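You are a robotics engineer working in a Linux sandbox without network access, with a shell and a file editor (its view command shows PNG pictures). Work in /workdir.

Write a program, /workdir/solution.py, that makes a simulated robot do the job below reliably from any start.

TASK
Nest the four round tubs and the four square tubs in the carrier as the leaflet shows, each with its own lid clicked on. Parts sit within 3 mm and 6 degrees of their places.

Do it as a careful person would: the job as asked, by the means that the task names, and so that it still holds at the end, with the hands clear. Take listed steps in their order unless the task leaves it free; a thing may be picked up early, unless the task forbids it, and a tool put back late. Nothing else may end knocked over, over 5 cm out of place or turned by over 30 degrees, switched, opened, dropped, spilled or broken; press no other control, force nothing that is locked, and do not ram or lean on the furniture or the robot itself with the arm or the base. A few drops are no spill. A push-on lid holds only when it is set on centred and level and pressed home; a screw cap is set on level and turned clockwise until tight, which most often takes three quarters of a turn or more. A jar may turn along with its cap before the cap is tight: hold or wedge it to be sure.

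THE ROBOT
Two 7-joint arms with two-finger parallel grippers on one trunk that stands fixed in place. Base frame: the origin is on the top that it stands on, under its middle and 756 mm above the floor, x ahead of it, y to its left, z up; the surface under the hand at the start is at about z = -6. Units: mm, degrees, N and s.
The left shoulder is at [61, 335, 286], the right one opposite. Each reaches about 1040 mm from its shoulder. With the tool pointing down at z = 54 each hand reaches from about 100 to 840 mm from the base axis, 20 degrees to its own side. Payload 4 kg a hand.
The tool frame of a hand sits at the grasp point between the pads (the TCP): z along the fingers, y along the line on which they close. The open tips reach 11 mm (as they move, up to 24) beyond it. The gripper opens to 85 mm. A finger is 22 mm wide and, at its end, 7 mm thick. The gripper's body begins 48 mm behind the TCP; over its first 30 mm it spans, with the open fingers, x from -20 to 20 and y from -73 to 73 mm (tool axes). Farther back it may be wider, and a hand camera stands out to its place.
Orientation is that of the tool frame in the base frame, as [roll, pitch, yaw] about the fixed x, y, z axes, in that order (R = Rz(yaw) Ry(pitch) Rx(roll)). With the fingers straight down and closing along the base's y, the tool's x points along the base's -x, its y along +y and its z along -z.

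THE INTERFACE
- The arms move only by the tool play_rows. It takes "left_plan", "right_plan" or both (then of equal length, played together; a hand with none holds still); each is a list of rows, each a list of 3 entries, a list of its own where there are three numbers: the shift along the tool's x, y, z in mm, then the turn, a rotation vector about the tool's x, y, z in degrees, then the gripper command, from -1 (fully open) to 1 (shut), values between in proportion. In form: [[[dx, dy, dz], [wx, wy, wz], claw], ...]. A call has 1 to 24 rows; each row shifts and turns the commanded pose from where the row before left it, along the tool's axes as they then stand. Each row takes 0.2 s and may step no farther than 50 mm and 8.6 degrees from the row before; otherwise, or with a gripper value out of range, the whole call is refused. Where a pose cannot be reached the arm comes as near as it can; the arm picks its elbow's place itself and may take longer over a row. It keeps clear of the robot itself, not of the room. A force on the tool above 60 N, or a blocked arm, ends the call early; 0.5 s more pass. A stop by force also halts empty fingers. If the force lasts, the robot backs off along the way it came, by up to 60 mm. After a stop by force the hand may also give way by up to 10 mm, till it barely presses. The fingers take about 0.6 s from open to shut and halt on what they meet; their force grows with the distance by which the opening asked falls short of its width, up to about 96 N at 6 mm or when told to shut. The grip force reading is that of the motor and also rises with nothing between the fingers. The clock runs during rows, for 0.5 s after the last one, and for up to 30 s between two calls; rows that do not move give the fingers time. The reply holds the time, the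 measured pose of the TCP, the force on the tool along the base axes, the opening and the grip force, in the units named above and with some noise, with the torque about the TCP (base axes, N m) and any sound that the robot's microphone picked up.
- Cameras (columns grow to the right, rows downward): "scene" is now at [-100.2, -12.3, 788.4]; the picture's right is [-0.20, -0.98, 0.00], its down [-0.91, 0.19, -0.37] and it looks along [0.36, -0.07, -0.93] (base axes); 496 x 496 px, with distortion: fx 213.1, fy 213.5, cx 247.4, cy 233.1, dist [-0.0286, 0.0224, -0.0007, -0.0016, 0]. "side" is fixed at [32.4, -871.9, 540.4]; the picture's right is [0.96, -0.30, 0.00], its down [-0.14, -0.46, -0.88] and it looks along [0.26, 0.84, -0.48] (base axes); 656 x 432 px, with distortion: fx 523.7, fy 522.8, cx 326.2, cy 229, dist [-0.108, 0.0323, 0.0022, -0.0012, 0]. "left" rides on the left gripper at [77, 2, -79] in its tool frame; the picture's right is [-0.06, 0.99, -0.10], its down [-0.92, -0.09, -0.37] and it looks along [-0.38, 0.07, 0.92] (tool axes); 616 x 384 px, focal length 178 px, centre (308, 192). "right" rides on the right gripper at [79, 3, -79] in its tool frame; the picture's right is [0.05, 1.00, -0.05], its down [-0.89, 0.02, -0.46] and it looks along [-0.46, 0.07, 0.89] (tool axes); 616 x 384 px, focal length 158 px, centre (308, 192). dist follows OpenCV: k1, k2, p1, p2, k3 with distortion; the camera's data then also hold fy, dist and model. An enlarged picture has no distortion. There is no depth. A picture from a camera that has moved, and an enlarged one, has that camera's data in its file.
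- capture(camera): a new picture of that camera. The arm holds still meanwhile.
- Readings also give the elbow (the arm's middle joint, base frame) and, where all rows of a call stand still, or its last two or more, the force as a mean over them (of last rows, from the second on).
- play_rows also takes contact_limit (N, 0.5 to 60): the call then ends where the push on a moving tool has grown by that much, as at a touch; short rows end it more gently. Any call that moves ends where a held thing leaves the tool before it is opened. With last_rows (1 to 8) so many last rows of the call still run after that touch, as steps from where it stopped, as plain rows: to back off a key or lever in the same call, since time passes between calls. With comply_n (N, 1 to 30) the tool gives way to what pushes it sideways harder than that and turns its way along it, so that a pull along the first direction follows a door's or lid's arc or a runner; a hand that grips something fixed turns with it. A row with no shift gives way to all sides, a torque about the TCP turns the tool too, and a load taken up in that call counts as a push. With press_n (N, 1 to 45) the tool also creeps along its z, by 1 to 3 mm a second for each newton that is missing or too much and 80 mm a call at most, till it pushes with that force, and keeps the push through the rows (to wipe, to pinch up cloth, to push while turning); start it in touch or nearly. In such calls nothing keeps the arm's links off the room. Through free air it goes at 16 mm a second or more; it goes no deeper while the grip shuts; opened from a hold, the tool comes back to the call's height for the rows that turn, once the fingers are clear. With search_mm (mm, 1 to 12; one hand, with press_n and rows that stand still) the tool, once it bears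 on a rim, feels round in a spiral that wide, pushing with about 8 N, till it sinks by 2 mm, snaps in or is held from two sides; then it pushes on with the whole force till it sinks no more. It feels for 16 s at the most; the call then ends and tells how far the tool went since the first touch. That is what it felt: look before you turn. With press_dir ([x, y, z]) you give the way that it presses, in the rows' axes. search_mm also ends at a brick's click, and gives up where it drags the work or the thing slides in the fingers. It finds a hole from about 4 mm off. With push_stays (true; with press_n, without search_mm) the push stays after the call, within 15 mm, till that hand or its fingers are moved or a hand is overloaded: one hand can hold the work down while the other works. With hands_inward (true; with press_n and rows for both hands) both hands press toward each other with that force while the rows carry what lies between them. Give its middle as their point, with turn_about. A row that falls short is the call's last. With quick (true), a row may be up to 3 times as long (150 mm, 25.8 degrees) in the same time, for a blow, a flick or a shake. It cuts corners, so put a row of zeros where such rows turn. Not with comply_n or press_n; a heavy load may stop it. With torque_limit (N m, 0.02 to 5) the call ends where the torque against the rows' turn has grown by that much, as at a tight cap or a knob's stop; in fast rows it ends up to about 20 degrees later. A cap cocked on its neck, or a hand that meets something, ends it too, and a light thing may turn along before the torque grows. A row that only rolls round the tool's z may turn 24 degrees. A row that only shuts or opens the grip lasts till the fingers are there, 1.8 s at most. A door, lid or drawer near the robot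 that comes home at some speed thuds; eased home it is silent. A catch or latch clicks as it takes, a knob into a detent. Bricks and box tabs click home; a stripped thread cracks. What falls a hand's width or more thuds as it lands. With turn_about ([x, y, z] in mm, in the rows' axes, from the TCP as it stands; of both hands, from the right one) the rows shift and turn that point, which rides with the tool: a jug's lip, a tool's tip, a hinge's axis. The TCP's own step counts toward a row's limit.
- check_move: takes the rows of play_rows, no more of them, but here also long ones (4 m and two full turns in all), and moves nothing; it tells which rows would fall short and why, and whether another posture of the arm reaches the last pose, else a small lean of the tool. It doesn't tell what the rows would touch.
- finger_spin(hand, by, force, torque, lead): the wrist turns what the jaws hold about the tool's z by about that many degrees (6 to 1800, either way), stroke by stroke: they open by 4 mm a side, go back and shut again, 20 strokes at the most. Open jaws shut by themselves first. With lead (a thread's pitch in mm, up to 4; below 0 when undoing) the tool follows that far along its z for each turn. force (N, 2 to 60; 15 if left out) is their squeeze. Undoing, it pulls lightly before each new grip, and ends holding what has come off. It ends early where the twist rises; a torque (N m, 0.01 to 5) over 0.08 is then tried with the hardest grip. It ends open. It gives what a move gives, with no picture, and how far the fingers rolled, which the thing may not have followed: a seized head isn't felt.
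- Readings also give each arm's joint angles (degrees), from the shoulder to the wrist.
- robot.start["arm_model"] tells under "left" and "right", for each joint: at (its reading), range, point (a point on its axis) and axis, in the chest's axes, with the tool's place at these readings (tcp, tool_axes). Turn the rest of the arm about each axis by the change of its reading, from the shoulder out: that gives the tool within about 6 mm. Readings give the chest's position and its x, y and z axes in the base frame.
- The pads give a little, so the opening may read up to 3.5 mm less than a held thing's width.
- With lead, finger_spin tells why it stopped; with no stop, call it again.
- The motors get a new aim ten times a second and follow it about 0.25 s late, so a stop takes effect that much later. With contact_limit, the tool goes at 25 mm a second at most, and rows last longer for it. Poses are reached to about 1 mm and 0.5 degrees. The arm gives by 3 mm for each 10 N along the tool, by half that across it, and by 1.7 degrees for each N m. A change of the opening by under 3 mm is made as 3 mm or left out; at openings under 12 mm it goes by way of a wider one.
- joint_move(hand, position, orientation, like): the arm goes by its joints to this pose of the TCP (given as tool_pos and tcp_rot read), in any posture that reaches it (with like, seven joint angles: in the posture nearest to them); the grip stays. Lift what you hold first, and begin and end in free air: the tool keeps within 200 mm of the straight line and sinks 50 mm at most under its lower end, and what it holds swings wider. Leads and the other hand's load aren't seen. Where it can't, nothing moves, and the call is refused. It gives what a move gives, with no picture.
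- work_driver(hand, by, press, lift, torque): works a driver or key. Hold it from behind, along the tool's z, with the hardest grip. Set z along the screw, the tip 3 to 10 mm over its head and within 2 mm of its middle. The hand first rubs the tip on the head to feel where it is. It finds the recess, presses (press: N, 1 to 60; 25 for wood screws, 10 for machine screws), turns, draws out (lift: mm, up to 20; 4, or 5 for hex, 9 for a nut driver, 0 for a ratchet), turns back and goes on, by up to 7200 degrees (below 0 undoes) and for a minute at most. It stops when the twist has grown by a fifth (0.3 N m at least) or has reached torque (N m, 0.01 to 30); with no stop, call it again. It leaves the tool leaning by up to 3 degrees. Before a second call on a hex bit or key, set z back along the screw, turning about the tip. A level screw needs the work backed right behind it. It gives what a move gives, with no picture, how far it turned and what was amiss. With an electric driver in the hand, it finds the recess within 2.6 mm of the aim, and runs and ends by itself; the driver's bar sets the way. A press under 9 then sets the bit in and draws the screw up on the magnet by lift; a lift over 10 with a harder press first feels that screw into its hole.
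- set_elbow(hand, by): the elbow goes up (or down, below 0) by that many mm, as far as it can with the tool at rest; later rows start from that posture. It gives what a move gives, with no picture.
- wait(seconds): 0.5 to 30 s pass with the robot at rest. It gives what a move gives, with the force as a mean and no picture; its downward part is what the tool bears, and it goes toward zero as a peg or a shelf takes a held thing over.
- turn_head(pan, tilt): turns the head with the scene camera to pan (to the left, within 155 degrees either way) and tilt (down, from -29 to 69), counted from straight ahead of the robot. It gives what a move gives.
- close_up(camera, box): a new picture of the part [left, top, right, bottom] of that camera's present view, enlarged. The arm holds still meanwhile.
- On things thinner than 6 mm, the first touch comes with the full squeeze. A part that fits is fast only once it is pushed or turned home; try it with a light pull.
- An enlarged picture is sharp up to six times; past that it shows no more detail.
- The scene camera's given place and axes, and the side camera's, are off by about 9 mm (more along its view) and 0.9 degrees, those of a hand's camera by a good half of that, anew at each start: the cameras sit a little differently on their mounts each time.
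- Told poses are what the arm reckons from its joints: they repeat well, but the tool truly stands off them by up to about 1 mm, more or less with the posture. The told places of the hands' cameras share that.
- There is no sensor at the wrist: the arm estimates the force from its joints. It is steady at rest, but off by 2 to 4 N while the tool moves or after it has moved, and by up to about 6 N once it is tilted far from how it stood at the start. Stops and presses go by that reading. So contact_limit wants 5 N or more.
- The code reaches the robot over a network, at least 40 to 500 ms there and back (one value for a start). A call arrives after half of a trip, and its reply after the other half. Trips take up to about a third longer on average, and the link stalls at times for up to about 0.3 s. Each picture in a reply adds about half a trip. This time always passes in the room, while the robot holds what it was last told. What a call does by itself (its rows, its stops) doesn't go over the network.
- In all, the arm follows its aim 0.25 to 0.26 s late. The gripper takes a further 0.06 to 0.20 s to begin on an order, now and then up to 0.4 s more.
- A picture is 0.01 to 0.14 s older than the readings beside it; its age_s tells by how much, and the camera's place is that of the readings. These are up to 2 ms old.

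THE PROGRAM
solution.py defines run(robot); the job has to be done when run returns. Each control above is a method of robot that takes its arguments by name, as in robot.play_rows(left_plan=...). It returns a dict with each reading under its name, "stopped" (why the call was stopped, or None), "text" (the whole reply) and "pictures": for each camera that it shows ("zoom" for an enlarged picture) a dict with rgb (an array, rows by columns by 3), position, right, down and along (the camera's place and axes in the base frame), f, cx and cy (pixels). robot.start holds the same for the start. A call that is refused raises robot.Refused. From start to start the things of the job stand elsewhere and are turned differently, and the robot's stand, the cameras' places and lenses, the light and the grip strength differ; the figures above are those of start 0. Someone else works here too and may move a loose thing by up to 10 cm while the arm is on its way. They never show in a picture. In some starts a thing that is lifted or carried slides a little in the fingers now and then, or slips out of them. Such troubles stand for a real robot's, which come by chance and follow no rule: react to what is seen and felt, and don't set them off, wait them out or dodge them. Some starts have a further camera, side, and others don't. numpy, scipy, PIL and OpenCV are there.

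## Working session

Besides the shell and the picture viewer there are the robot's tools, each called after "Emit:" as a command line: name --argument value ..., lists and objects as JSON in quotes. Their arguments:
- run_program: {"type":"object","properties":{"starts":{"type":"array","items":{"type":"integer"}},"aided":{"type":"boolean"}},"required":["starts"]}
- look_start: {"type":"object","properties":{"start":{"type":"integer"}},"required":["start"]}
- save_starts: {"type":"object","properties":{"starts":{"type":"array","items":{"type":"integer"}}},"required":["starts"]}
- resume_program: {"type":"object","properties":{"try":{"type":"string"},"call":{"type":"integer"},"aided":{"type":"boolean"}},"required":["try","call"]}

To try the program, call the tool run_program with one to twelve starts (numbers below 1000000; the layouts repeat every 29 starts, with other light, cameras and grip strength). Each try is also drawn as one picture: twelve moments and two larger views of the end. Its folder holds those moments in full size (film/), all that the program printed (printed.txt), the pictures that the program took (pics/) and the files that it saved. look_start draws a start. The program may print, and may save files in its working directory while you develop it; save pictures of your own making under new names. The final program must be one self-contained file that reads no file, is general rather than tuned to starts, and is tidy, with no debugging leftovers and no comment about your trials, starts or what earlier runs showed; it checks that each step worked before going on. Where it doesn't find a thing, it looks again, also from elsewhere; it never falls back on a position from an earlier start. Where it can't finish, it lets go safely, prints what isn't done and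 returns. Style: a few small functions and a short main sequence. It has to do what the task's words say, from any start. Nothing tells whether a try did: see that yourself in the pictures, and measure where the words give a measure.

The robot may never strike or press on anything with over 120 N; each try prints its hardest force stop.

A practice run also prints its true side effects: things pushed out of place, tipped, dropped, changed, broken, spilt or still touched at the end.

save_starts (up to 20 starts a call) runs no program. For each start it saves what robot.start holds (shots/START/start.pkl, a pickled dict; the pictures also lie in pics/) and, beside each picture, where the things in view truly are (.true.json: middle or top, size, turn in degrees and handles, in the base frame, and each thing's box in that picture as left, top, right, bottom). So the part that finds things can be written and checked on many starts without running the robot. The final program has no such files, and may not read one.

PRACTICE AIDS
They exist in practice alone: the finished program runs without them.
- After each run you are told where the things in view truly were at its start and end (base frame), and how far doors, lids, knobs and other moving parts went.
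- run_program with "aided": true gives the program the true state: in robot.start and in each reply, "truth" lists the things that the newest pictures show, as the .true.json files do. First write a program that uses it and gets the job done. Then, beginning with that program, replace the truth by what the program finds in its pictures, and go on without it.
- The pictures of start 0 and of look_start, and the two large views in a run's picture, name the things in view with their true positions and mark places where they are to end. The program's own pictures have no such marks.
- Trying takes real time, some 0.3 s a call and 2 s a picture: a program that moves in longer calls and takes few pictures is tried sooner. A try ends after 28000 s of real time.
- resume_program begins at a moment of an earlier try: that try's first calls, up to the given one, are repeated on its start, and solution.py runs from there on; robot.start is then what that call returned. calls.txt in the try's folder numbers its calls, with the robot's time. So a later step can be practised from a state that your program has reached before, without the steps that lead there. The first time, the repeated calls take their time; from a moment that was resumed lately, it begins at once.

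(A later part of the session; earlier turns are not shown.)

```bash
cd /workdir && cat sol/b_vision.py dev/hook.py
```

```text
# ---------------------------------------------------------------- pictures

def offset(values):
    """The pose of three shifts and a rotation vector."""
    return shift(*values[:3]) @ turn(*values[3:6])


class View:
    """A picture with its camera."""

    def __init__(self, picture, error=(0, 0, 0, 0, 0, 0)):
        self.rgb = picture["rgb"]
        self.focal, self.centre = picture["f"], np.array([picture["cx"], picture["cy"]])
        self.size = np.array(self.rgb.shape[1::-1])
        self.told = shift(*picture["position"])
        self.told[:3, :3] = np.transpose([picture["right"], picture["down"], picture["along"]])
        self.pose = self.told @ offset(error)
        self.channels = {}

    def depth(self, points):
        return np.maximum((points - self.pose[:3, 3]) @ self.pose[:3, 2], 1.0)

    def project(self, points):
        across = (points - self.pose[:3, 3]) @ self.pose[:3, :2]
        return self.centre + self.focal * across / self.depth(points)[..., None]

    def slide(self, pose, height, point):
        """The pose at another height that keeps a point of it on the same line of sight."""
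        sight = self.pose[:3, 3] - apply(pose, point)
        return shift(*sight * (height - pose[2, 3]) / sight[2]) @ pose

    def box(self, centre, radius):
        """The part of the picture, in the picture's proportions, that shows a level disc."""
        angles = np.radians(np.arange(0, 360, 15))
        ring = np.stack([np.cos(angles), np.sin(angles), 0 * angles], 1)
        pixels = np.clip(self.project(centre + radius * ring), 0, self.size)
        low, high = pixels.min(0), pixels.max(0)
        half = self.size / 2 * max(1 / 6, *((high - low) / self.size))
        middle = np.clip((low + high) / 2, half, self.size - half)
        return [int(round(v)) for v in (*(middle - half), *(middle + half))]

    def channel(self, hue):
        """Brightness against the surroundings (no hue), or the amount of a hue once the colour cast is taken out."""
        if hue not in self.channels:
            rgb = cv2.GaussianBlur(self.rgb.astype(np.float32), (0, 0), 0.7)
            grey = rgb.mean(2)
            if hue is None:
                image = grey / (cv2.blur(cv2.blur(grey, (41, 41)), (41, 41)) + 10)
            else:
                lit = rgb[grey >= np.percentile(grey, 40)][::7] + 1
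                rgb = rgb / np.median(lit / lit.mean(1, keepdims=True), axis=0) / np.median(lit)
                angles = np.radians(np.array([0, 120, 240]) - hue)
                image = np.maximum(rgb @ np.cos(angles) - 0.7 * abs(rgb @ np.sin(angles)), -0.05)
            self.channels[hue] = image.astype(np.float32)
        return self.channels[hue]

    def sample(self, hue, points, blur):
        """A channel at a grid of points, blurred by so many mm; NaN outside the picture."""
        sigma = blur * self.focal / np.median(self.depth(points))
        image = cv2.GaussianBlur(self.channel(hue), (0, 0), min(sigma, 8))
        pixels = (self.project(points) - 0.5).astype(np.float32)
        return cv2.remap(image, pixels, None, cv2.INTER_LINEAR, borderValue=np.nan)


def evidence(contour, contrast):
    """Contrast squashed to -1..1, so that a long faint line outweighs a short strong one."""
    usual = (0.03 if contour.stripe else 0.15) if contour.hue is None else (0.02 if contour.stripe else 0.08)
    contrast = np.nan_to_num(contrast)
    return np.maximum(contrast / (abs(contrast) + usual), 0 if contour.stripe else -0.3)


def contrast_maps(view, contour, grid, cell):
    """For 24 directions, how much each cell of a level grid looks like the contour."""
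    image = view.sample(contour.hue, grid, max(0.5, 0.5 * cell))
    pixel = np.median(view.depth(grid)) / view.focal
    gap = max(2.2, 1.6 * cell, 2 * pixel) / cell
    beside = [cv2.warpAffine(image, np.array([[1, 0, -gap * np.cos(a)], [0, 1, -gap * np.sin(a)]]),
                             image.shape[::-1], borderValue=np.nan) for a in np.radians(np.arange(0, 360, 15))]
    if contour.stripe:
        return 2 * [evidence(contour, image - np.maximum(beside[k], beside[k - 12])) for k in range(12)]
    return [evidence(contour, beside[k - 12] - beside[k]) for k in range(24)]


def colour_fit(view, thing, places):
    """From 0.5 to 1, how well the colour about each place suits a lid, which is coloured, or a tub, which is clear."""
    if thing.hue is None:
        return 1.0
    colour = view.sample(thing.hue, places + (thing.height - 12) * UP, 0.3 * thing.half)
    coloured = np.clip(np.nan_to_num(colour) / 0.08 - 0.7, 0, 1)
    return 0.5 + 0.5 * (coloured if isinstance(thing, Lid) else 1 - coloured)


def search(view, thing, guess, radius, cell, swing=180.0):
    """The best upright pose at the guess's height, within `radius` and `swing` of it, and its score."""
    step = np.degrees(2.2 * cell / thing.radius)
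    steps = int(min(swing, thing.period / 2) / step + 0.5)
    yaws = yaw_of(guess) + step * np.arange(-steps, steps + 1)
    inner, border = int(radius / cell), int(1.05 * thing.radius * thing.scale / cell) + 4
    ticks = cell * np.arange(-inner - border, inner + border + 1)
    grid = np.stack(np.meshgrid(ticks, ticks, [0.0]), -1)[:, :, 0] + guess[:3, 3]
    size = 2 * inner + 1
    scores, votes = np.zeros((len(yaws), size, size), np.float32), 0
    for contour in thing.contours_from(view, guess, 48):
        maps = contrast_maps(view, contour, grid + contour.points[:, 2].mean() * thing.scale * UP, cell)
        votes += len(contour.points)
        for score, yaw in zip(scores, yaws):
            cells = np.rint(apply(turn(z=yaw), contour.points) * thing.scale / cell).astype(int) + border
            ways = np.rint((np.degrees(np.arctan2(contour.normals[:, 1], contour.normals[:, 0])) + yaw) / 15)
            for (column, row, _), way in zip(cells, ways.astype(int) % 24):
                score += maps[way][row:row + size, column:column + size]
    grid = grid[border:-border, border:-border]
    scores *= colour_fit(view, thing, grid) / votes
    best, row, column = np.unravel_index(scores.argmax(), scores.shape)
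    return upright(*grid[row, column], yaws[best]), scores.max()


def best_of(finds):
    return max(finds, key=lambda found: found[1])


def search_any_size(view, thing, guess, *limits):
    """Like `search`, for a thing whose apparent size is in doubt: it is tried nearer and farther."""
    sight = view.pose[:3, 3] - guess[:3, 3]
    shares = np.arange(-0.15, 0.16, 0.03)
    return best_of(search(view, thing, shift(*sight * share) @ guess, *limits) for share in shares)


class Sighting:
    """Where one view shows a thing's contours, looked for within `reach` of where a pose puts them."""

    def __init__(self, view, thing, pose, reach):
        self.view, self.thing = view, thing
        found = [self.trace(contour, pose, reach) for contour in thing.contours_from(view, pose, 120)]
        self.points, self.pixels, self.across, self.weights = (np.concatenate(a) for a in zip(*found))

    def trace(self, contour, pose, reach):
        view, points = self.view, apply(pose, contour.points * self.thing.scale)
        pixels = view.project(points)
        outward, along = (view.project(points + v @ pose[:3, :3].T) - pixels
                          for v in (contour.normals, np.cross(UP, contour.normals)))
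        across = unit(along[:, ::-1] * [1, -1])
        across *= np.sign(np.sum(across * outward, axis=1, keepdims=True))
        per_mm = (view.focal / view.depth(points))[:, None]
        offsets = np.arange(-reach - 3, reach + 3.01, 0.1)
        lines = pixels[:, None] + (across * per_mm)[:, None] * offsets[:, None]
        profile = np.mean([cv2.remap(view.channel(contour.hue), (lines + t * along[:, None] - 0.5).astype(np.float32),
                                     None, cv2.INTER_LINEAR, borderValue=np.nan) for t in (-1, -0.5, 0, 0.5, 1)], 0)
        if contour.stripe:
            contrast = -200 * gaussian_filter1d(profile, 10, order=2, truncate=5, mode="nearest")
        else:
            sigma = max(4.0, 1.5 * reach, 10 / per_mm.mean())
            contrast = -3.5 * sigma * gaussian_filter1d(profile, sigma, order=1, mode="nearest")
        contrast = np.nan_to_num(contrast[:, 30:-30])
        peaks = (contrast > np.roll(contrast, 1, 1)) & (contrast >= np.roll(contrast, -1, 1))
        peaks[:, [0, -1]] = False
        strength = np.maximum(evidence(contour, contrast), 0) * peaks
        best = (strength * (1 - 0.5 * (offsets[30:-30] / reach) ** 2)).argmax(1)
        rows = np.arange(len(best))
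        return contour.points, lines[rows, best + 30], across / per_mm, strength[rows, best]

    def gaps(self, pose):
        pixels = self.view.project(apply(pose, self.points * self.thing.scale))
        return np.sum((pixels - self.pixels) * self.across, axis=1)

    def misfit(self, pose, tolerance):
        """Residuals for least squares, in which far-off points count little."""
        gaps = self.gaps(pose) / tolerance
        return self.weights * np.sign(gaps) * np.sqrt(np.log1p(gaps ** 2))

    def support(self, pose):
        return np.mean(self.weights * (abs(self.gaps(pose)) < 0.6))


# Doubts about a guessed pose: three shifts and three turns.
AT_ITS_HEIGHT = (20, 20, 0.01, 0.01, 0.01, 20)
NEAR_ITS_HEIGHT = (20, 20, 0.8, 0.01, 0.01, 20)
AT_ANY_HEIGHT = (20, 20, 20, 0.01, 0.01, 20)
ABOUT_LEVEL = (20, 20, 20, 5, 5, 20)
ANY_WAY = (20, 20, 20, 20, 20, 20)


def refine(views, thing, guess, doubt, reaches=(2.0, 1.2)):
    """The pose near the guess that fits the contours best, and its support from 0 to 1."""
    values = np.zeros(6)
    doubt = np.array(doubt, float) * [1, 1, 1, 1, 1, 1 if thing.period else 0]

    def misfit(trial):
        return np.concatenate([s.misfit(guess @ offset(trial * doubt), reach / 4) for s in sightings] + [trial])

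    for reach in reaches:
        sightings = [Sighting(view, thing, guess @ offset(values * doubt), reach) for view in views]
        values = least_squares(misfit, values, method="lm", max_nfev=150, ftol=1e-4).x
    pose = guess @ offset(values * doubt)
    return pose, np.mean([s.support(pose) for s in sightings])


def find(view, thing, guess, radius, doubt=AT_ITS_HEIGHT, swing=180.0):
    """The thing's pose within `radius` of the guess, and its support."""
    cell = np.clip(radius / 20, 0.7, 1.5)
    return refine([view], thing, search(view, thing, guess, radius, cell, swing)[0], doubt)


def measure(view, thing, guess, radius, swing=180.0):
    """Like `find`, for a close view. Reflections and other walls offer wrong outlines, so several fits compete."""
    starts = [search(view, thing, shift(0, 0, z) @ levelled(guess), radius, 0.7, swing)[0]
              for z in (-4.5, -1.5, 1.5, 4.5)]
    return best_of(refine([view], thing, start, AT_ANY_HEIGHT) for start in [guess] + starts)


def find_loose(view, part, guess, radius, doubt):
    """Like `find`, for a part that stands alone and must not be taken for its tub or lid."""
    pose, support = find(view, part, guess, radius, doubt)
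    return pose, support * colour_fit(view, part, pose[None, None, :3, 3]).item()


def find_fallen(views, lid, guess, radius):
    """Like `find`, for a lid that may lie aslant on other things. It takes several views to tell which way."""
    level = search_any_size(views[0], lid, guess, radius, 2.5)[0]
    starts = [level @ turn(*slant) for slant in [np.zeros(3), *25 * outline(1, 1, 1, 6)[1]]]
    starts = [refine(views[:1], lid, start, ANY_WAY, (7.0, 4.0, 2.0))[0] for start in starts]
    pose, support = best_of(refine(views, lid, start, ANY_WAY, (7.0, 4.0, 2.0, 1.2)) for start in starts)
    return best_of([(pose, support - 0.04), refine(views, lid, levelled(pose), AT_ANY_HEIGHT)])


def calibrate(views, carrier, leeway):
    """From views of the carrier, how a hand camera sits off its told place. Also corrects the carrier's pose and scale."""
    guess, scale, values = carrier.pose, carrier.scale, np.zeros(13)
    doubt = np.concatenate([[6, 6, 10, 0.6, 0.6, 0.6], leeway])

    def adopt(trial):
        trial = trial * doubt
        for view in views:
            view.pose = view.told @ offset(trial)
        carrier.pose, carrier.scale = guess @ offset(trial[6:]), scale + trial[12]

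    def misfit(trial):
        adopt(trial)
        return np.concatenate([s.misfit(carrier.pose, tolerance) for s in sightings] + [trial])

    starts = [refine([view], carrier, search_any_size(view, carrier, guess, 50, 3.0, 8)[0], ABOUT_LEVEL, (5, 2))[0]
              for view in views]
    for tolerance in (3.0, 0.6, 0.3):
        sightings = [Sighting(view, carrier, start, 1.5) for view, start in zip(views, starts)]
        values = least_squares(misfit, values, method="lm", max_nfev=400, ftol=1e-5).x
        adopt(values)
        starts = [carrier.pose] * len(views)
    return (values * doubt)[:6], np.mean([s.support(carrier.pose) for s in sightings])



# ================= development recorder (never part of the final program)
import pickle as _pickle, time as _time, traceback as _tb, sys as _sys
class _Rec:
    def __init__(s,robot):
        s._r=robot; s.start=robot.start; s.Refused=robot.Refused; s.shots=[]; s.last=dict(robot.start); s.truth={t['name']:t for t in robot.start.get('truth',[])}; s.n=0; s.log=open('moves.txt','w')
    def __getattr__(s,name):
        f=getattr(s._r,name)
        def call(**k):
            r=f(**k); s.n+=1
            st=[]; fr=_sys._getframe(1); part=None
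            while fr and fr.f_code.co_name!='run':
                st.append(fr.f_code.co_name)
                if part is None and hasattr(fr.f_locals.get('part'),'name'): part=fr.f_locals['part'].name
                fr=fr.f_back
            if 'truth' in r: s.truth.update({t['name']:t for t in r['truth']})
            if 'time_s' in r:
                s.last=r
                h=k.get('hand') or ('left' if 'left_plan' in k else 'right')
                extra=[l for l in r['text'].split('\n') if not l.startswith(('left_','right_','chest','head','time','left joints','right joints'))]
                extra=[e.replace("the force on the tool changed by as much as was asked; the commanded pose now lies on the row's line, as far along as the tool got",'CONTACT') for e in extra]
                t=s.truth.get(part)
                line=f"{s.n} {r['time_s']} {h[0]} {'<'.join(x for x in st if x not in('play','follow'))[:50]} {r[h+'_tool_pos']} {r[h+'_tcp_rot']} F{r[h+'_wrist_force']} w{r[h+'_gripper_width']} ez{r[h+'_elbow'][2]:.0f} q {'/'.join('%.0f'%q for q in r[h+'_joint angles'])} {(t['centre'],t['yaw'],t['tilt']) if t else ''} {extra or ''}".replace(', ',',').replace('.0,',',')
                print(line,file=s.log,flush=True)
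                if any('CONTACT' not in e and e not in('heard: snap','heard: thud') and 'mean' not in e and 'stops so far' not in e for e in extra): s.bang=getattr(s,'__dict__').get('bang',0)+1; s.bang<5 and print('!',s.n,h[0],st[2:4],str(extra)[-110:])
            for key,p in r.get('pictures',{}).items():
                q={a:b for a,b in p.items() if a!='rgb'}; q['png']=cv2.imencode('.png',p['rgb'])[1]; h=k.get('camera'); q['hand']=h; q['call']=s.n; q['stack']=st; q['part']=part
                if h in('left','right'): q['tp']=s.last[h+'_tool_pos']; q['trot']=s.last[h+'_tcp_rot']; q['width']=s.last[h+'_gripper_width']
                q['truth']=dict(s.truth); q['error']=getattr(_sys._getframe(1).f_locals.get('self'),'camera_error',np.zeros(6)).copy()
                s.shots.append(q)
            return r
        return call
def note(*a):
    out=[]; th=None; pose=None
    for x in a:
        if isinstance(x,Thing): th=x; pose=x.pose; out.append(x.name)
        elif isinstance(x,np.ndarray) and x.shape==(4,4): pose=x
        elif isinstance(x,np.ndarray): out.append(str(np.round(x,1).tolist()).replace(' ',''))
        elif isinstance(x,(float,np.floating)): out.append('%.2f'%x)
        else: out.append(str(x))
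    if th is not None and pose is not None:
        t=_R.truth.get('tub carrier' if th.name=='carrier' else th.name); c=apply(pose,UP*th.height*th.scale/2)
        out.append('at'+str(np.round(c,1).tolist()).replace(' ',''))
        if t: out.append('ERR'+str(np.round(c-t['centre'],1).tolist()).replace(' ','')+(' a%.1f'%wrap(yaw_of(pose)-t['yaw'],th.period) if th.period else '')+(' TILT%s'%t['tilt'] if t['tilt'] else ''))
    line=f'{_R.n} '+' '.join(out); print('#',line,file=_R.log,flush=True)
_run=run
def run(robot):
    global _R
    _R=_Rec(robot); t0=_time.time(); c0=_time.process_time()
    try: _run(_R)
    except Exception: print(_tb.format_exc()); raise
    finally:
        if _R.truth:
            T=_R.truth; c=T['tub carrier']; P=upright(*c['centre'][:2],c['foot_top_z'][0],c['yaw']); sc=c['size'][0]/228; out=[]
            for sq in (0,1):
                for th in [x for lv in range(4) for x in (Tub(lv,sq),Lid(Tub(lv,sq)))]:
                    t=T.get(th.name)
                    if t:
                        e=apply(inverse(P),t['centre'])-np.array([58 if sq else -58,0,4.8+th.rise+th.height/2])*sc; a=wrap(t['yaw']-c['yaw'],90)*sq
                        out.append('%.1f'%np.hypot(*e[:2])+('z%.0f'%e[2] if abs(e[2])>1.4 else '')+('a%.0f'%a if abs(a)>2 else ''))
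            print('END',' '.join(out))
        _pickle.dump(_R.shots,open('shots.pkl','wb')); print('real %.0f cpu %.0f pics %d'%(_time.time()-t0,_time.process_time()-c0,len(_R.shots)))
```

Emit:
run_program --starts '[1,3,9,22,26,12]' --aided true

```text
start 1: the program ran to its end; ended at 2080 s after 1267 calls; force stops 0; side effects: none; picture: runs/022_start1/film.png
truly, at the start (base frame, mm): tub carrier middle [325.0, 194.0, 6.0], turned 90.0 degrees; tiny round tub middle [362.0, -187.0, 28.0], turned -143.0 degrees; small round tub middle [395.0, 17.0, 38.0], turned -126.0 degrees; medium round tub middle [291.0, 8.0, 48.0], turned -68.0 degrees; large round tub middle [193.0, -10.0, 58.0], turned -52.0 degrees; tiny square tub middle [467.0, 665.0, 28.0], turned 154.0 degrees; small square tub middle [483.0, 477.0, 38.0], turned -123.0 degrees; medium square tub middle [376.0, 469.0, 48.0], turned -131.0 degrees; large square tub middle [269.0, 473.0, 58.0], turned -4.0 degrees; tiny round lid middle [375.0, 669.0, 25.0], turned 90.0 degrees; small round lid middle [474.0, 584.0, 25.0], turned 63.0 degrees; medium round lid middle [295.0, -100.0, 25.0], turned 104.0 degrees; large round lid middle [172.0, -119.0, 25.0], turned 61.0 degrees; tiny square lid middle [288.0, -213.0, 25.0], turned 34.0 degrees; small square lid middle [387.0, -112.0, 25.0], turned -171.0 degrees; medium square lid middle [377.0, 581.0, 25.0], turned 177.0 degrees
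truly, at the end (base frame, mm): tub carrier middle [325.0, 194.0, 6.0], turned 90.0 degrees; tiny round tub middle [326.0, 134.0, 21.0], turned -102.0 degrees; small round tub middle [326.0, 133.0, 28.0], turned -145.0 degrees; medium round tub middle [326.0, 134.0, 35.0], turned -69.0 degrees; large round tub middle [325.0, 134.0, 42.0], turned -52.0 degrees; tiny square tub middle [325.0, 256.0, 21.0], turned 91.0 degrees; small square tub middle [324.0, 255.0, 28.0], turned 91.0 degrees; medium square tub middle [324.0, 254.0, 35.0], turned -179.0 degrees; large square tub middle [326.0, 254.0, 42.0], turned 0.0 degrees; tiny round lid middle [326.0, 134.0, 39.0], turned 81.0 degrees; small round lid middle [326.0, 133.0, 56.0], turned -43.0 degrees; medium round lid middle [326.0, 134.0, 73.0], turned 122.0 degrees; large round lid middle [325.0, 134.0, 90.0], turned 106.0 degrees; tiny square lid middle [325.0, 256.0, 39.0], turned 91.0 degrees; small square lid middle [324.0, 255.0, 56.0], turned -89.0 degrees; medium square lid middle [324.0, 254.0, 73.0], turned -89.0 degrees
DROP 492 tiny round lid [346.0, 528.0, 31.0] 14
tiny round lid: it slipped out of the fingers
DROP 631 small square lid [354.0, -33.0, 25.0] 0
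small square lid: it slipped out of the fingers
DROP 725 small round lid [325.0, 132.0, 57.0] 0
small round lid: it slipped out of the fingers
DROP 827 medium round lid [297.0, -53.0, 25.0] 0
medium round lid: it slipped out of the fingers
DROP 933 medium square lid [295.0, 373.0, 15.0] 15
medium square lid: it slipped out of the fingers
DROP 1081 large square lid None None
large square lid: it slipped out of the fingers
large square lid: the fingers find no hold
large square lid: it is not in the fingers
END 0.3 0.3 1.0 1.0 1.2 1.2 1.0 1.0 1.0 1.0 1.0 1.2 1.2 1.7 1.7
real 1973 cpu 77 pics 245

start 3: the program ran to its end; ended at 1716 s after 1070 calls; force stops 0; side effects: none; picture: runs/022_start3/film.png
truly, at the start (base frame, mm): tub carrier middle [278.0, -30.0, 9.0], turned 161.0 degrees; tiny round tub middle [318.0, -434.0, 31.0], turned -157.0 degrees; small round tub middle [231.0, 149.0, 41.0], turned -106.0 degrees; medium round tub middle [312.0, 150.0, 52.0], turned -172.0 degrees; large round tub middle [419.0, 173.0, 62.0], turned -32.0 degrees; tiny square tub middle [328.0, 317.0, 31.0], turned -100.0 degrees; small square tub middle [284.0, -277.0, 41.0], turned -6.0 degrees; medium square tub middle [386.0, -271.0, 52.0], turned 93.0 degrees; large square tub middle [485.0, -254.0, 62.0], turned 99.0 degrees; tiny round lid middle [197.0, 318.0, 29.0], turned -177.0 degrees; small round lid middle [221.0, 228.0, 29.0], turned -73.0 degrees; medium round lid middle [307.0, 243.0, 29.0], turned -88.0 degrees; large round lid middle [517.0, -368.0, 29.0], turned 169.0 degrees; tiny square lid middle [423.0, -444.0, 29.0], turned -16.0 degrees; small square lid middle [274.0, -363.0, 29.0], turned 79.0 degrees; medium square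 lid middle [395.0, -365.0, 29.0], turned 99.0 degrees
truly, at the end (base frame, mm): tub carrier middle [278.0, -30.0, 9.0], turned 161.0 degrees; tiny round tub middle [336.0, -52.0, 25.0], turned 139.0 degrees; small round tub middle [336.0, -51.0, 32.0], turned -95.0 degrees; medium round tub middle [336.0, -52.0, 40.0], turned 170.0 degrees; large round tub middle [335.0, -51.0, 47.0], turned -51.0 degrees; tiny square tub middle [221.0, -10.0, 25.0], turned 70.0 degrees; small square tub middle [221.0, -11.0, 32.0], turned -19.0 degrees; medium square tub middle [220.0, -11.0, 39.0], turned 161.0 degrees; large square tub middle [221.0, -10.0, 47.0], turned 161.0 degrees; tiny round lid middle [336.0, -52.0, 43.0], turned 106.0 degrees; small round lid middle [336.0, -51.0, 60.0], turned -133.0 degrees; medium round lid middle [336.0, -52.0, 78.0], turned -106.0 degrees; large round lid middle [335.0, -51.0, 95.0], turned -163.0 degrees; tiny square lid middle [221.0, -10.0, 43.0], turned 70.0 degrees; small square lid middle [221.0, -11.0, 60.0], turned 161.0 degrees; medium square lid middle [220.0, -11.0, 78.0], turned 160.0 degrees
tiny round lid: it is not where it was
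DROP 530 tiny round lid [252.0, 228.0, 39.0] 0
tiny round lid: it slipped out of the fingers
DROP 618 small round lid [335.0, -51.0, 62.0] 0
small round lid: it slipped out of the fingers
DROP 806 medium square lid [188.0, -115.0, 8.0] 0
medium square lid: it slipped out of the fingers
DROP 894 large square lid None None
large square lid: it slipped out of the fingers
DROP 974 large round lid [304.0, -154.0, 21.0] 15
large round lid: it slipped out of the fingers
END 1.3 1.3 2.1 2.1 1.2 1.2 2.1 2.1 0.7 0.9 0.9 1.1 1.1 0.7 0.7
real 1633 cpu 78 pics 233

start 9: the program ran to its end; ended at 1286 s after 726 calls; force stops 4, the hardest at 71 N; side effects: nest square tiny lid was dropped, not set down; picture: runs/022_start9/film.png
truly, at the start (base frame, mm): tub carrier middle [276.0, 31.0, 2.0], turned -116.0 degrees; tiny round tub middle [325.0, 432.0, 24.0], turned 21.0 degrees; small round tub middle [215.0, 258.0, 34.0], turned 97.0 degrees; medium round tub middle [336.0, 240.0, 43.0], turned 166.0 degrees; large round tub middle [422.0, 275.0, 52.0], turned -174.0 degrees; tiny square tub middle [196.0, 406.0, 24.0], turned 95.0 degrees; small square tub middle [235.0, -200.0, 34.0], turned 27.0 degrees; medium square tub middle [351.0, -170.0, 43.0], turned 98.0 degrees; large square tub middle [454.0, -142.0, 52.0], turned -68.0 degrees; tiny round lid middle [389.0, -356.0, 22.0], turned -50.0 degrees; small round lid middle [210.0, 337.0, 22.0], turned 63.0 degrees; medium round lid middle [365.0, -281.0, 22.0], turned 11.0 degrees; large round lid middle [479.0, -281.0, 22.0], turned -23.0 degrees; tiny square lid middle [283.0, -363.0, 22.0], turned -3.0 degrees; small square lid middle [270.0, -284.0, 22.0], turned 106.0 degrees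; medium square lid middle [306.0, 354.0, 22.0], turned -90.0 degrees
truly, at the end (base frame, mm): tub carrier middle [276.0, 31.0, 2.0], turned -116.0 degrees; tiny round tub middle [301.0, 82.0, 17.0], turned 88.0 degrees; small round tub middle [301.0, 82.0, 23.0], turned 70.0 degrees; medium round tub middle [301.0, 82.0, 30.0], turned 170.0 degrees; large round tub middle [300.0, 82.0, 36.0], turned -170.0 degrees; tiny square tub middle [251.0, -19.0, 17.0], turned -26.0 degrees; small square tub middle [251.0, -19.0, 23.0], turned -26.0 degrees; medium square tub middle [251.0, -19.0, 30.0], turned 154.0 degrees; large square tub middle [251.0, -19.0, 36.0], turned -26.0 degrees; tiny round lid middle [301.0, 82.0, 33.0], turned -64.0 degrees; small round lid middle [210.0, 337.0, 22.0], turned 63.0 degrees; medium round lid middle [366.0, -282.0, 22.0], turned 11.0 degrees; large round lid middle [479.0, -281.0, 22.0], turned -23.0 degrees; tiny square lid middle [267.0, 34.0, 34.0], turned -27.0 degrees; small square lid middle [270.0, -284.0, 22.0], turned 106.0 degrees; medium square lid middle [306.0, 354.0, 22.0], turned -90.0 degrees
! 330 r ['follow', 'line'] hed as far as the arm can: row 3 (row 3: the arm would meet the other arm; short by 21.0 mm and 0.0 degrees)']
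! 331 r ['follow', 'line'] hed as far as the arm can: row 1 (row 1: the arm would meet the other arm; short by 29.0 mm and 0.0 degrees)']
! 332 r ['follow', 'line'] hed as far as the arm can: row 1 (row 1: the arm would meet the other arm; short by 40.0 mm and 0.0 degrees)']
! 333 r ['follow', 'line'] hed as far as the arm can: row 1 (row 1: the arm would meet the other arm; short by 40.0 mm and 0.0 degrees)']
tiny square tub: the right hand does not get to its place
DROP 425 tiny round lid [316.0, -196.0, 22.0] 0
tiny round lid: it slipped out of the fingers
DROP 569 tiny square lid [267.0, 34.0, 34.0] 109
tiny square lid: it slipped out of the fingers
tiny square lid: the right hand does not get to its place
tiny square lid: the left hand was stopped in row 6 (right hand): the held thing left the tool; the commanded pose is now the measured one
tiny square lid: the left hand was stopped in row 3 (right hand): the held thing left the tool; the commanded pose is now the measured one
tiny square lid: the left hand was stopped in row 2 (right hand): the held thing left the tool; the commanded pose is now the measured one
tiny square lid: the left hand was stopped in row 2 (right hand): the held thing left the tool; the commanded pose is now the measured one
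Stopped, tiny square lid: too many mishaps. Not done: tiny square lid, small square lid, small round lid, medium square lid, medium round lid, large square lid, large round lid
END 0.9 403.9z-59 0.8 369.2z-43 0.8 271.3z-27 0.8 0.8 0.6 0.6 377.3z-43a26 0.6 265.3z-27a42 0.6 55.5
real 1232 cpu 70 pics 177

start 22: the program ran to its end; ended at 1599 s after 1156 calls; force stops 0; side effects: none; picture: runs/022_start22/film.png
truly, at the start (base frame, mm): tub carrier middle [338.0, 202.0, 10.0], turned 32.0 degrees; tiny round tub middle [376.0, 658.0, 32.0], turned -15.0 degrees; small round tub middle [261.0, 427.0, 42.0], turned -151.0 degrees; medium round tub middle [263.0, -14.0, 51.0], turned 1.0 degrees; large round tub middle [450.0, 410.0, 60.0], turned 40.0 degrees; tiny square tub middle [259.0, -239.0, 32.0], turned 151.0 degrees; small square tub middle [154.0, -43.0, 42.0], turned 58.0 degrees; medium square tub middle [357.0, 449.0, 51.0], turned -30.0 degrees; large square tub middle [365.0, -56.0, 60.0], turned -38.0 degrees; tiny round lid middle [251.0, 648.0, 30.0], turned -90.0 degrees; small round lid middle [180.0, -119.0, 30.0], turned 68.0 degrees; medium round lid middle [356.0, 545.0, 30.0], turned 174.0 degrees; large round lid middle [385.0, -164.0, 30.0], turned 37.0 degrees; tiny square lid middle [154.0, -199.0, 30.0], turned 107.0 degrees; small square lid middle [275.0, 519.0, 30.0], turned -83.0 degrees; medium square lid middle [269.0, -134.0, 30.0], turned 22.0 degrees
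truly, at the end (base frame, mm): tub carrier middle [338.0, 202.0, 10.0], turned 32.0 degrees; tiny round tub middle [292.0, 172.0, 24.0], turned -99.0 degrees; small round tub middle [292.0, 172.0, 30.0], turned -163.0 degrees; medium round tub middle [292.0, 172.0, 37.0], turned 1.0 degrees; large round tub middle [292.0, 172.0, 43.0], turned -4.0 degrees; tiny square tub middle [383.0, 229.0, 24.0], turned -148.0 degrees; small square tub middle [384.0, 229.0, 30.0], turned 123.0 degrees; medium square tub middle [383.0, 230.0, 37.0], turned -58.0 degrees; large square tub middle [383.0, 230.0, 43.0], turned -58.0 degrees; tiny round lid middle [292.0, 172.0, 40.0], turned -128.0 degrees; small round lid middle [292.0, 172.0, 55.0], turned 74.0 degrees; medium round lid middle [292.0, 172.0, 71.0], turned -158.0 degrees; large round lid middle [292.0, 172.0, 86.0], turned 59.0 degrees; tiny square lid middle [383.0, 229.0, 40.0], turned 122.0 degrees; small square lid middle [384.0, 229.0, 55.0], turned -57.0 degrees; medium square lid middle [383.0, 230.0, 71.0], turned 32.0 degrees
DROP 464 tiny round lid [250.0, 607.0, 30.0] 0
tiny round lid: it slipped out of the fingers
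DROP 637 small round lid [217.0, -1.0, 30.0] 0
small round lid: it slipped out of the fingers
DROP 729 small square lid [277.0, 484.0, 30.0] 0
small square lid: it slipped out of the fingers
DROP 801 medium round lid [225.0, 210.0, 22.0] 23
medium round lid: it slipped out of the fingers
DROP 906 medium square lid [281.0, -71.0, 30.0] 0
medium square lid: it slipped out of the fingers
DROP 1022 large round lid [308.0, -5.0, 30.0] 0
large round lid: it slipped out of the fingers
DROP 1103 large square lid None None
large square lid: it slipped out of the fingers
END 1.2 1.2 1.2 1.2 1.2 1.2 1.2 1.2 1.4 1.4 1.4 1.9 1.9 2.2 2.2
real 1570 cpu 65 pics 227

start 26: the program ran to its end; ended at 500 s after 344 calls; force stops 0; side effects: none; picture: runs/022_start26/film.png
truly, at the start (base frame, mm): tub carrier middle [358.0, -86.0, 6.0], turned 178.0 degrees; tiny round tub middle [299.0, -263.0, 29.0], turned -127.0 degrees; small round tub middle [210.0, -450.0, 38.0], turned 122.0 degrees; medium round tub middle [294.0, -457.0, 47.0], turned -71.0 degrees; large round tub middle [507.0, 246.0, 57.0], turned 96.0 degrees; tiny square tub middle [255.0, 108.0, 29.0], turned -107.0 degrees; small square tub middle [262.0, 293.0, 38.0], turned 93.0 degrees; medium square tub middle [370.0, 296.0, 47.0], turned -110.0 degrees; large square tub middle [391.0, -483.0, 57.0], turned 81.0 degrees; tiny round lid middle [215.0, -290.0, 27.0], turned 15.0 degrees; small round lid middle [265.0, 217.0, 27.0], turned -120.0 degrees; medium round lid middle [283.0, -367.0, 27.0], turned 5.0 degrees; large round lid middle [463.0, 128.0, 27.0], turned 106.0 degrees; tiny square lid middle [378.0, 93.0, 27.0], turned 156.0 degrees; small square lid middle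 [177.0, -362.0, 27.0], turned 178.0 degrees; medium square lid middle [361.0, 182.0, 27.0], turned 7.0 degrees
truly, at the end (base frame, mm): tub carrier middle [357.0, -86.0, 6.0], turned 178.0 degrees; tiny round tub middle [298.0, -263.0, 29.0], turned -128.0 degrees; small round tub middle [412.0, -87.0, 26.0], turned -180.0 degrees; medium round tub middle [412.0, -87.0, 33.0], turned -28.0 degrees; large round tub middle [412.0, -88.0, 39.0], turned 64.0 degrees; tiny square tub middle [255.0, 108.0, 29.0], turned -107.0 degrees; small square tub middle [303.0, -86.0, 26.0], turned 88.0 degrees; medium square tub middle [303.0, -84.0, 33.0], turned 178.0 degrees; large square tub middle [303.0, -85.0, 39.0], turned 178.0 degrees; tiny round lid middle [215.0, -290.0, 27.0], turned 15.0 degrees; small round lid middle [265.0, 217.0, 27.0], turned -120.0 degrees; medium round lid middle [283.0, -367.0, 27.0], turned 5.0 degrees; large round lid middle [463.0, 128.0, 27.0], turned 106.0 degrees; tiny square lid middle [378.0, 93.0, 27.0], turned 156.0 degrees; small square lid middle [177.0, -362.0, 27.0], turned 178.0 degrees; medium square lid middle [361.0, 182.0, 27.0], turned 7.0 degrees
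tiny round tub: it is not in the fingers
Stopped, the carrier is lost. Not done: tiny round tub, tiny square tub, tiny square lid, tiny round lid, small square lid, small round lid, medium square lid, medium round lid, large square lid, large round lid
END 0.1 221.9z-56 0.9 307.4z-40 0.9 338.5z-24 208.9z10 282.2z-9 1.3 0.9 272.5z-40a9 2.1 304.8z-24 197.8z10a-15 192.7z-9a-22
real 503 cpu 31 pics 85

start 12: the program ran to its end; ended at 2616 s after 1531 calls; force stops 5, the hardest at 79 N; side effects: none; picture: runs/022_start12/film.png
truly, at the start (base frame, mm): tub carrier middle [295.0, 269.0, 7.0], turned -51.0 degrees; tiny round tub middle [136.0, 684.0, 29.0], turned 149.0 degrees; small round tub middle [150.0, 469.0, 38.0], turned 114.0 degrees; medium round tub middle [255.0, 487.0, 48.0], turned -54.0 degrees; large round tub middle [363.0, 502.0, 58.0], turned 6.0 degrees; tiny square tub middle [264.0, 705.0, 29.0], turned 153.0 degrees; small square tub middle [210.0, 22.0, 38.0], turned 122.0 degrees; medium square tub middle [296.0, 26.0, 48.0], turned -80.0 degrees; large square tub middle [411.0, 16.0, 58.0], turned 2.0 degrees; tiny round lid middle [320.0, -184.0, 26.0], turned -71.0 degrees; small round lid middle [130.0, 593.0, 26.0], turned -166.0 degrees; medium round lid middle [292.0, -72.0, 26.0], turned 116.0 degrees; large round lid middle [352.0, 645.0, 26.0], turned -132.0 degrees; tiny square lid middle [193.0, -173.0, 26.0], turned -75.0 degrees; small square lid middle [197.0, -69.0, 26.0], turned 146.0 degrees; medium square lid middle [250.0, 600.0, 26.0], turned -67.0 degrees
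truly, at the end (base frame, mm): tub carrier middle [295.0, 269.0, 7.0], turned -51.0 degrees; tiny round tub middle [260.0, 314.0, 22.0], turned 159.0 degrees; small round tub middle [259.0, 313.0, 29.0], turned 48.0 degrees; medium round tub middle [259.0, 314.0, 36.0], turned -106.0 degrees; large round tub middle [259.0, 314.0, 42.0], turned -60.0 degrees; tiny square tub middle [333.0, 223.0, 22.0], turned 129.0 degrees; small square tub middle [333.0, 223.0, 29.0], turned 129.0 degrees; medium square tub middle [334.0, 223.0, 36.0], turned -51.0 degrees; large square tub middle [334.0, 223.0, 42.0], turned 39.0 degrees; tiny round lid middle [260.0, 314.0, 39.0], turned 11.0 degrees; small round lid middle [259.0, 313.0, 56.0], turned 108.0 degrees; medium round lid middle [259.0, 314.0, 73.0], turned 2.0 degrees; large round lid middle [352.0, 645.0, 26.0], turned -132.0 degrees; tiny square lid middle [333.0, 223.0, 39.0], turned -141.0 degrees; small square lid middle [333.0, 223.0, 56.0], turned -51.0 degrees; medium square lid middle [295.0, 293.0, 91.0], turned -141.0 degrees
tiny square tub: it is not where it was
DROP 549 tiny round lid [318.0, -155.0, 26.0] 0
tiny round lid: it slipped out of the fingers
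DROP 632 small square lid [262.0, 180.0, 8.0] 156
small square lid: it slipped out of the fingers
DROP 822 small round lid [260.0, 314.0, 57.0] 0
small round lid: it slipped out of the fingers
DROP 900 medium round lid [245.0, 169.0, 5.0] 0
medium round lid: it slipped out of the fingers
DROP 992 medium square lid [295.0, 293.0, 91.0] 30
medium square lid: it slipped out of the fingers
! 1094 r ['follow', 'travel']  passed its limit at 72 N (the readings are from after the stop); the commanded pose is now the measured one']
medium square lid: the right hand was stopped in row 6 (right hand): the force on the tool passed its limit at 72 N (the readings are from after the stop); the commanded pose is now the measured one
! 1199 r ['follow', 'travel']  passed its limit at 60 N (the readings are from after the stop); the commanded pose is now the measured one']
medium square lid: the right hand was stopped in row 5 (right hand): the force on the tool passed its limit at 60 N (the readings are from after the stop); the commanded pose is now the measured one
! 1314 r ['follow', 'travel']  passed its limit at 70 N (the readings are from after the stop); the commanded pose is now the measured one']
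medium square lid: the right hand was stopped in row 6 (right hand): the force on the tool passed its limit at 70 N (the readings are from after the stop); the commanded pose is now the measured one
! 1419 r ['follow', 'travel']  passed its limit at 79 N (the readings are from after the stop); the commanded pose is now the measured one']
medium square lid: the right hand was stopped in row 6 (right hand): the force on the tool passed its limit at 79 N (the readings are from after the stop); the commanded pose is now the measured one
medium square lid: the right hand was stopped in row 6 (right hand): the force on the tool passed its limit at 75 N (the readings are from after the stop); the commanded pose is now the measured one
Stopped, medium square lid: too many mishaps. Not done: medium square lid, large square lid, large round lid
END 1.4 343.3z-63 1.4 1.4 2.2 2.2 2.3 2.3 1.9 1.9 79.1z19 0.9 0.9 0.9 0.9
real 2470 cpu 301 pics 396
```

```bash
cd /workdir && cat dev/log.py; python3 dev/log.py 022_start26 322 344 | cut -c1-260
```

```text
import sys,re
run,a,b=sys.argv[1],int(sys.argv[2]),int(sys.argv[3]); only=len(sys.argv)>4
for l in open(f'/workdir/runs/{run}/moves.txt'):
    n=int(l.lstrip('# ').split()[0])
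    if a<=n<=b and (l[0]=='#' or not only):
        if l[0]!='#':
            w=l.split(' ',4); st=[x for x in w[3].split('<') if x not in('line','go','carry','fit')][:2]; l=' '.join([w[0],w[2],'<'.join(st),re.sub(r' ez\d+ q \S+|\[?.stops so far[^\]]*\]','',w[4])])
        print(l.rstrip()[:210])
322 r _faulty<travel [296.2,-261.8,173.6] [179.9,-0.1,14.9] F[0.1,1.3,0.1] w0.0 ([299,-263,29.0],-127,0)
323 r _faulty<settle [295.8,-261.8,98.1] [179.9,0.1,15.0] F[-1.1,-1.3,1.3] w0.0 ([299,-263,29.0],-127,0)
# 324 see tiny round tub 0.90 at[298.2,-262.7,28.3] ERR[-0.8,0.3,-0.7]
325 r _faulty<settle [298.6,-263.5,79.9] [-179.6,-0.1,15.0] F[-0.4,-0.8,0.2] w0.0 ([299,-263,29.0],-127,0)
# 326 see tiny round tub 0.72 at[298.3,-262.5,29.1] ERR[-0.7,0.5,0.1]
327 r _faulty<lower [298.6,-261.8,70.0] [179.9,0.1,15.0] F[-1.4,-1.6,1.1] w0.0 ([299,-263,29.0],-127,0)
328 r _faulty<settle [298.7,-261.9,70.3] [179.9,0.1,15.0] F[-1.4,-1.7,1.1] w0.0 ([299,-263,29.0],-127,0)
329 r _faulty<settle [298.7,-262.7,71.3] [179.9,0.1,15.0] F[-1.3,-0.6,1.1] w0.0 ([299,-263,29.0],-127,0)
330 r _faulty<lower [297.2,-261.9,52.0] [179.9,0.2,15.0] F[0.1,2.1,0.5] w0.0 ([299,-263,29.0],-127,0)
331 r _faulty<settle [298.7,-262.2,52.5] [179.9,0.1,15.0] F[0.3,1.6,0.2] w0.0 ([299,-263,29.0],-127,0)
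332 r _faulty<jaws [298.7,-262.2,52.7] [179.9,0.1,15.0] F[0.6,1.5,1.0] w4.5 ([298,-263,29.0],-129,0)
333 r _faulty<lift [299.1,-262.7,67.5] [179.9,0,15.0] F[-0.3,-1.2,-0.4] w4.8 ([298,-263,42.0],-128,1)
334 r _faulty<rise [298,-263.2,156.0] [179.9,0,14.9] F[0.7,0.6,0.7] w5.9 ([298,-263,29.0],-128,0)
# 335 held tiny round tub 0.22 0.25 4.64 [2.5,1.3,2.7] at[300.3,-262.4,135.1] ERR[2.3,0.6,106.1]
# 335 TROUBLE tiny round tub it is not in the fingers
336 r _faulty<rise [297.6,-263,264.3] [179.9,0,15.0] F[-0.3,0.9,-1.0] w5.9 ([298,-263,29.0],-128,0)
337 r _faulty<travel [320,-117.3,264.7] [-179.8,0,39.3] F[-2.3,0.9,0.0] w5.9 ([298,-263,29.0],-128,0)
# 338 seek carrier 0.00 at[399.1,-83.6,5.5] ERR[42.1,2.4,-0.5] a-8.6
339 r _faulty<travel [318.9,-117.5,264.6] [-179.8,-0.1,39.3] F[-1,0.3,0.0] w5.9 ([298,-263,29.0],-128,0)
340 r _faulty<settle [319.1,-118.1,193.9] [179.9,0.3,39.2] F[-0.4,0.3,1.8] w5.9 ([298,-263,29.0],-128,0)
# 341 seek carrier 0.00 at[400.6,-85.4,5.5] ERR[43.6,0.6,-0.5] a-8.1
342 r _faulty<rise [318.8,-118.7,324.6] [179.8,-0.2,39.3] F[-0.5,-1.6,0.4] w5.9 ([298,-263,29.0],-128,0)
343 r _faulty<travel [319.1,-117.2,324.2] [179.8,-0.1,39.3] F[-0.8,-0.4,0.7] w5.9 ([298,-263,29.0],-128,0)
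# 344 seek carrier 0.15 at[359.1,-86.5,5.5] ERR[2.1,-0.5,-0.5] a0.1
```

```bash
cd /workdir && python3 dev/log.py 022_start9 322 340 | cut -c1-260
```

```text
322 l _faulty<travel [248,22.9,170.0] [179.8,-0.3,48.5] F[1.2,-2.5,-1.6] w0.0 ([301,82,17.0],85,0)
# 323 nest large round tub 0.79 1.45 resid [-0.0,-0.2] left at[300.4,82.5,35.8] ERR[0.4,0.5,-0.2]
# 323 nest medium round tub 0.68 2.70 resid [0.0,-0.2] left at[300.7,83.0,29.3] ERR[-0.3,1.0,-0.7]
# 323 nest small round tub 0.66 0.47 resid [-0.0,-0.1] left at[300.5,82.9,22.8] ERR[-0.5,0.9,-0.2]
# 323 nest tiny round tub 0.60 -0.11 resid [0.8,-0.2] left at[301.3,82.9,16.3] ERR[0.3,0.9,-0.7]
# 323 error medium round tub [0.3,0.5] 0.00
# 323 error small round tub [-0.1,0.4] -0.00
# 323 error tiny round tub [0.8,-0.7] -0.00
# 323 error medium round tub [0.3,0.5] 0.00
# 323 error small round tub [-0.1,0.4] -0.00
# 323 error tiny round tub [0.8,-0.7] -0.00
# 323 error medium round tub [0.3,0.5] 0.00
# 323 error small round tub [-0.1,0.4] -0.00
# 323 error tiny round tub [0.8,-0.7] -0.00
# 323 error medium round tub [0.3,0.5] 0.00
# 323 error small round tub [-0.1,0.4] -0.00
# 323 error tiny round tub [0.8,-0.7] -0.00
# 323 error medium round tub [0.3,0.5] 0.00
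# 323 error small round tub [-0.1,0.4] -0.00
# 323 error tiny round tub [0.8,-0.7] -0.00
# 323 error medium round tub [0.3,0.5] 0.00
# 323 error small round tub [-0.1,0.4] -0.00
# 323 error tiny round tub [0.8,-0.7] -0.00
# 323 error medium round tub [0.3,0.5] 0.00
# 323 error small round tub [-0.1,0.4] -0.00
# 323 error tiny round tub [0.8,-0.7] -0.00
# 323 error tiny round tub [0.8,-0.7] -0.00
# 323 move tiny square tub 27.39 right 6 95.32 90.00 True
324 l _faulty<rise [248.8,23.2,330.0] [179.7,0,48.5] F[1.4,-0.5,-3.3] w0.0 ([196,406,24.0],95,0)
325 l _faulty<travel [58.8,589.9,334.2] [180,-0.2,90.1] F[2.4,-3.3,-1.6] w0.0 ([196,406,24.0],95,0)
326 l unwind<make_room [58.8,590,333.7] [179.8,-0.2,90.1] F[1.9,-1.9,-1.4] w0.0 ([196,406,24.0],95,0)
327 r _faulty<jaws [189,-555.9,329.3] [180,0,-60.0] F[1.2,1.3,-0.8] w0.0 ([196,406,24.0],95,0)
328 r _faulty<travel [195.5,147,329.4] [-179.9,-4.3,53.3] F[0.3,0.6,0.5] w0.0 ([196,406,24.0],95,0)
329 r _faulty<travel [182.4,327.8,329.7] [179.8,-5.8,94.9] F[1.5,1.2,0.4] w0.0 ([196,406,24.0],95,0)
330 r _faulty<settle [185.6,354.6,247.8] [179.9,-6.1,95.4] F[0.8,-0.1,0.7] w0.0 ([196,406,24.0],95,0) ['right hand out of reach,approached as far as the arm can: row 3 (row 3: the arm would meet the other arm; 
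331 r _faulty<settle [185.5,355.5,245.5] [179.9,-6,95.4] F[1,-0.2,1.0] w0.0 ([196,406,24.0],95,0) ['right hand out of reach,approached as far as the arm can: row 1 (row 1: the arm would meet the other arm; shor
332 r _faulty<settle [185.6,355.5,245.9] [179.9,-6.1,95.4] F[1,-0.1,1.1] w0.0 ([196,406,24.0],95,0) ['right hand out of reach,approached as far as the arm can: row 1 (row 1: the arm would meet the other arm; sh
333 r _faulty<settle [185.6,355.5,245.8] [179.9,-6.1,95.4] F[1,0,1.1] w0.0 ([196,406,24.0],95,0) ['right hand out of reach,approached as far as the arm can: row 1 (row 1: the arm would meet the other arm; short
334 r _faulty<settle [185.6,355.5,245.8] [179.9,-6.1,95.4] F[1,-0.1,1.1] w0.0 ([196,406,24.0],95,0) ['right hand out of reach,approached as far as the arm can: row 1 (row 1: the arm would meet the other arm; sh
335 r _faulty<settle [185.6,355.5,245.8] [179.9,-6.1,95.4] F[1,-0.1,1.1] w0.0 ([196,406,24.0],95,0) ['right hand out of reach,approached as far as the arm can: row 1 (row 1: the arm would meet the other arm; sh
336 r _faulty<settle [185.6,355.5,245.8] [179.9,-6.1,95.4] F[1,-0.1,1.1] w0.0 ([196,406,24.0],95,0) ['right hand out of reach,approached as far as the arm can: row 1 (row 1: the arm would meet the other arm; sh
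# 336 TROUBLE tiny square tub the right hand does not get to its place
337 r _faulty<rise [186.1,327.3,330.3] [179.9,-6.1,95.4] F[0.2,2.1,-0.6] w0.0 ([196,406,24.0],95,0)
338 r _faulty<travel [319.4,-329.4,329.9] [-179.9,0.3,0.0] F[0.9,0.5,-0.9] w0.0 ([196,406,24.0],95,0)
339 r unwind<make_room [319.2,-328.9,330.2] [-179.6,0.1,-0.1] F[1.2,-0.5,0.9] w0.0 ([196,406,24.0],95,0)
340 l _faulty<travel [214.1,160.8,333.8] [-179.9,0.2,-29.5] F[-2,-1.3,0.7] w0.0 ([196,406,24.0],95,0)
```

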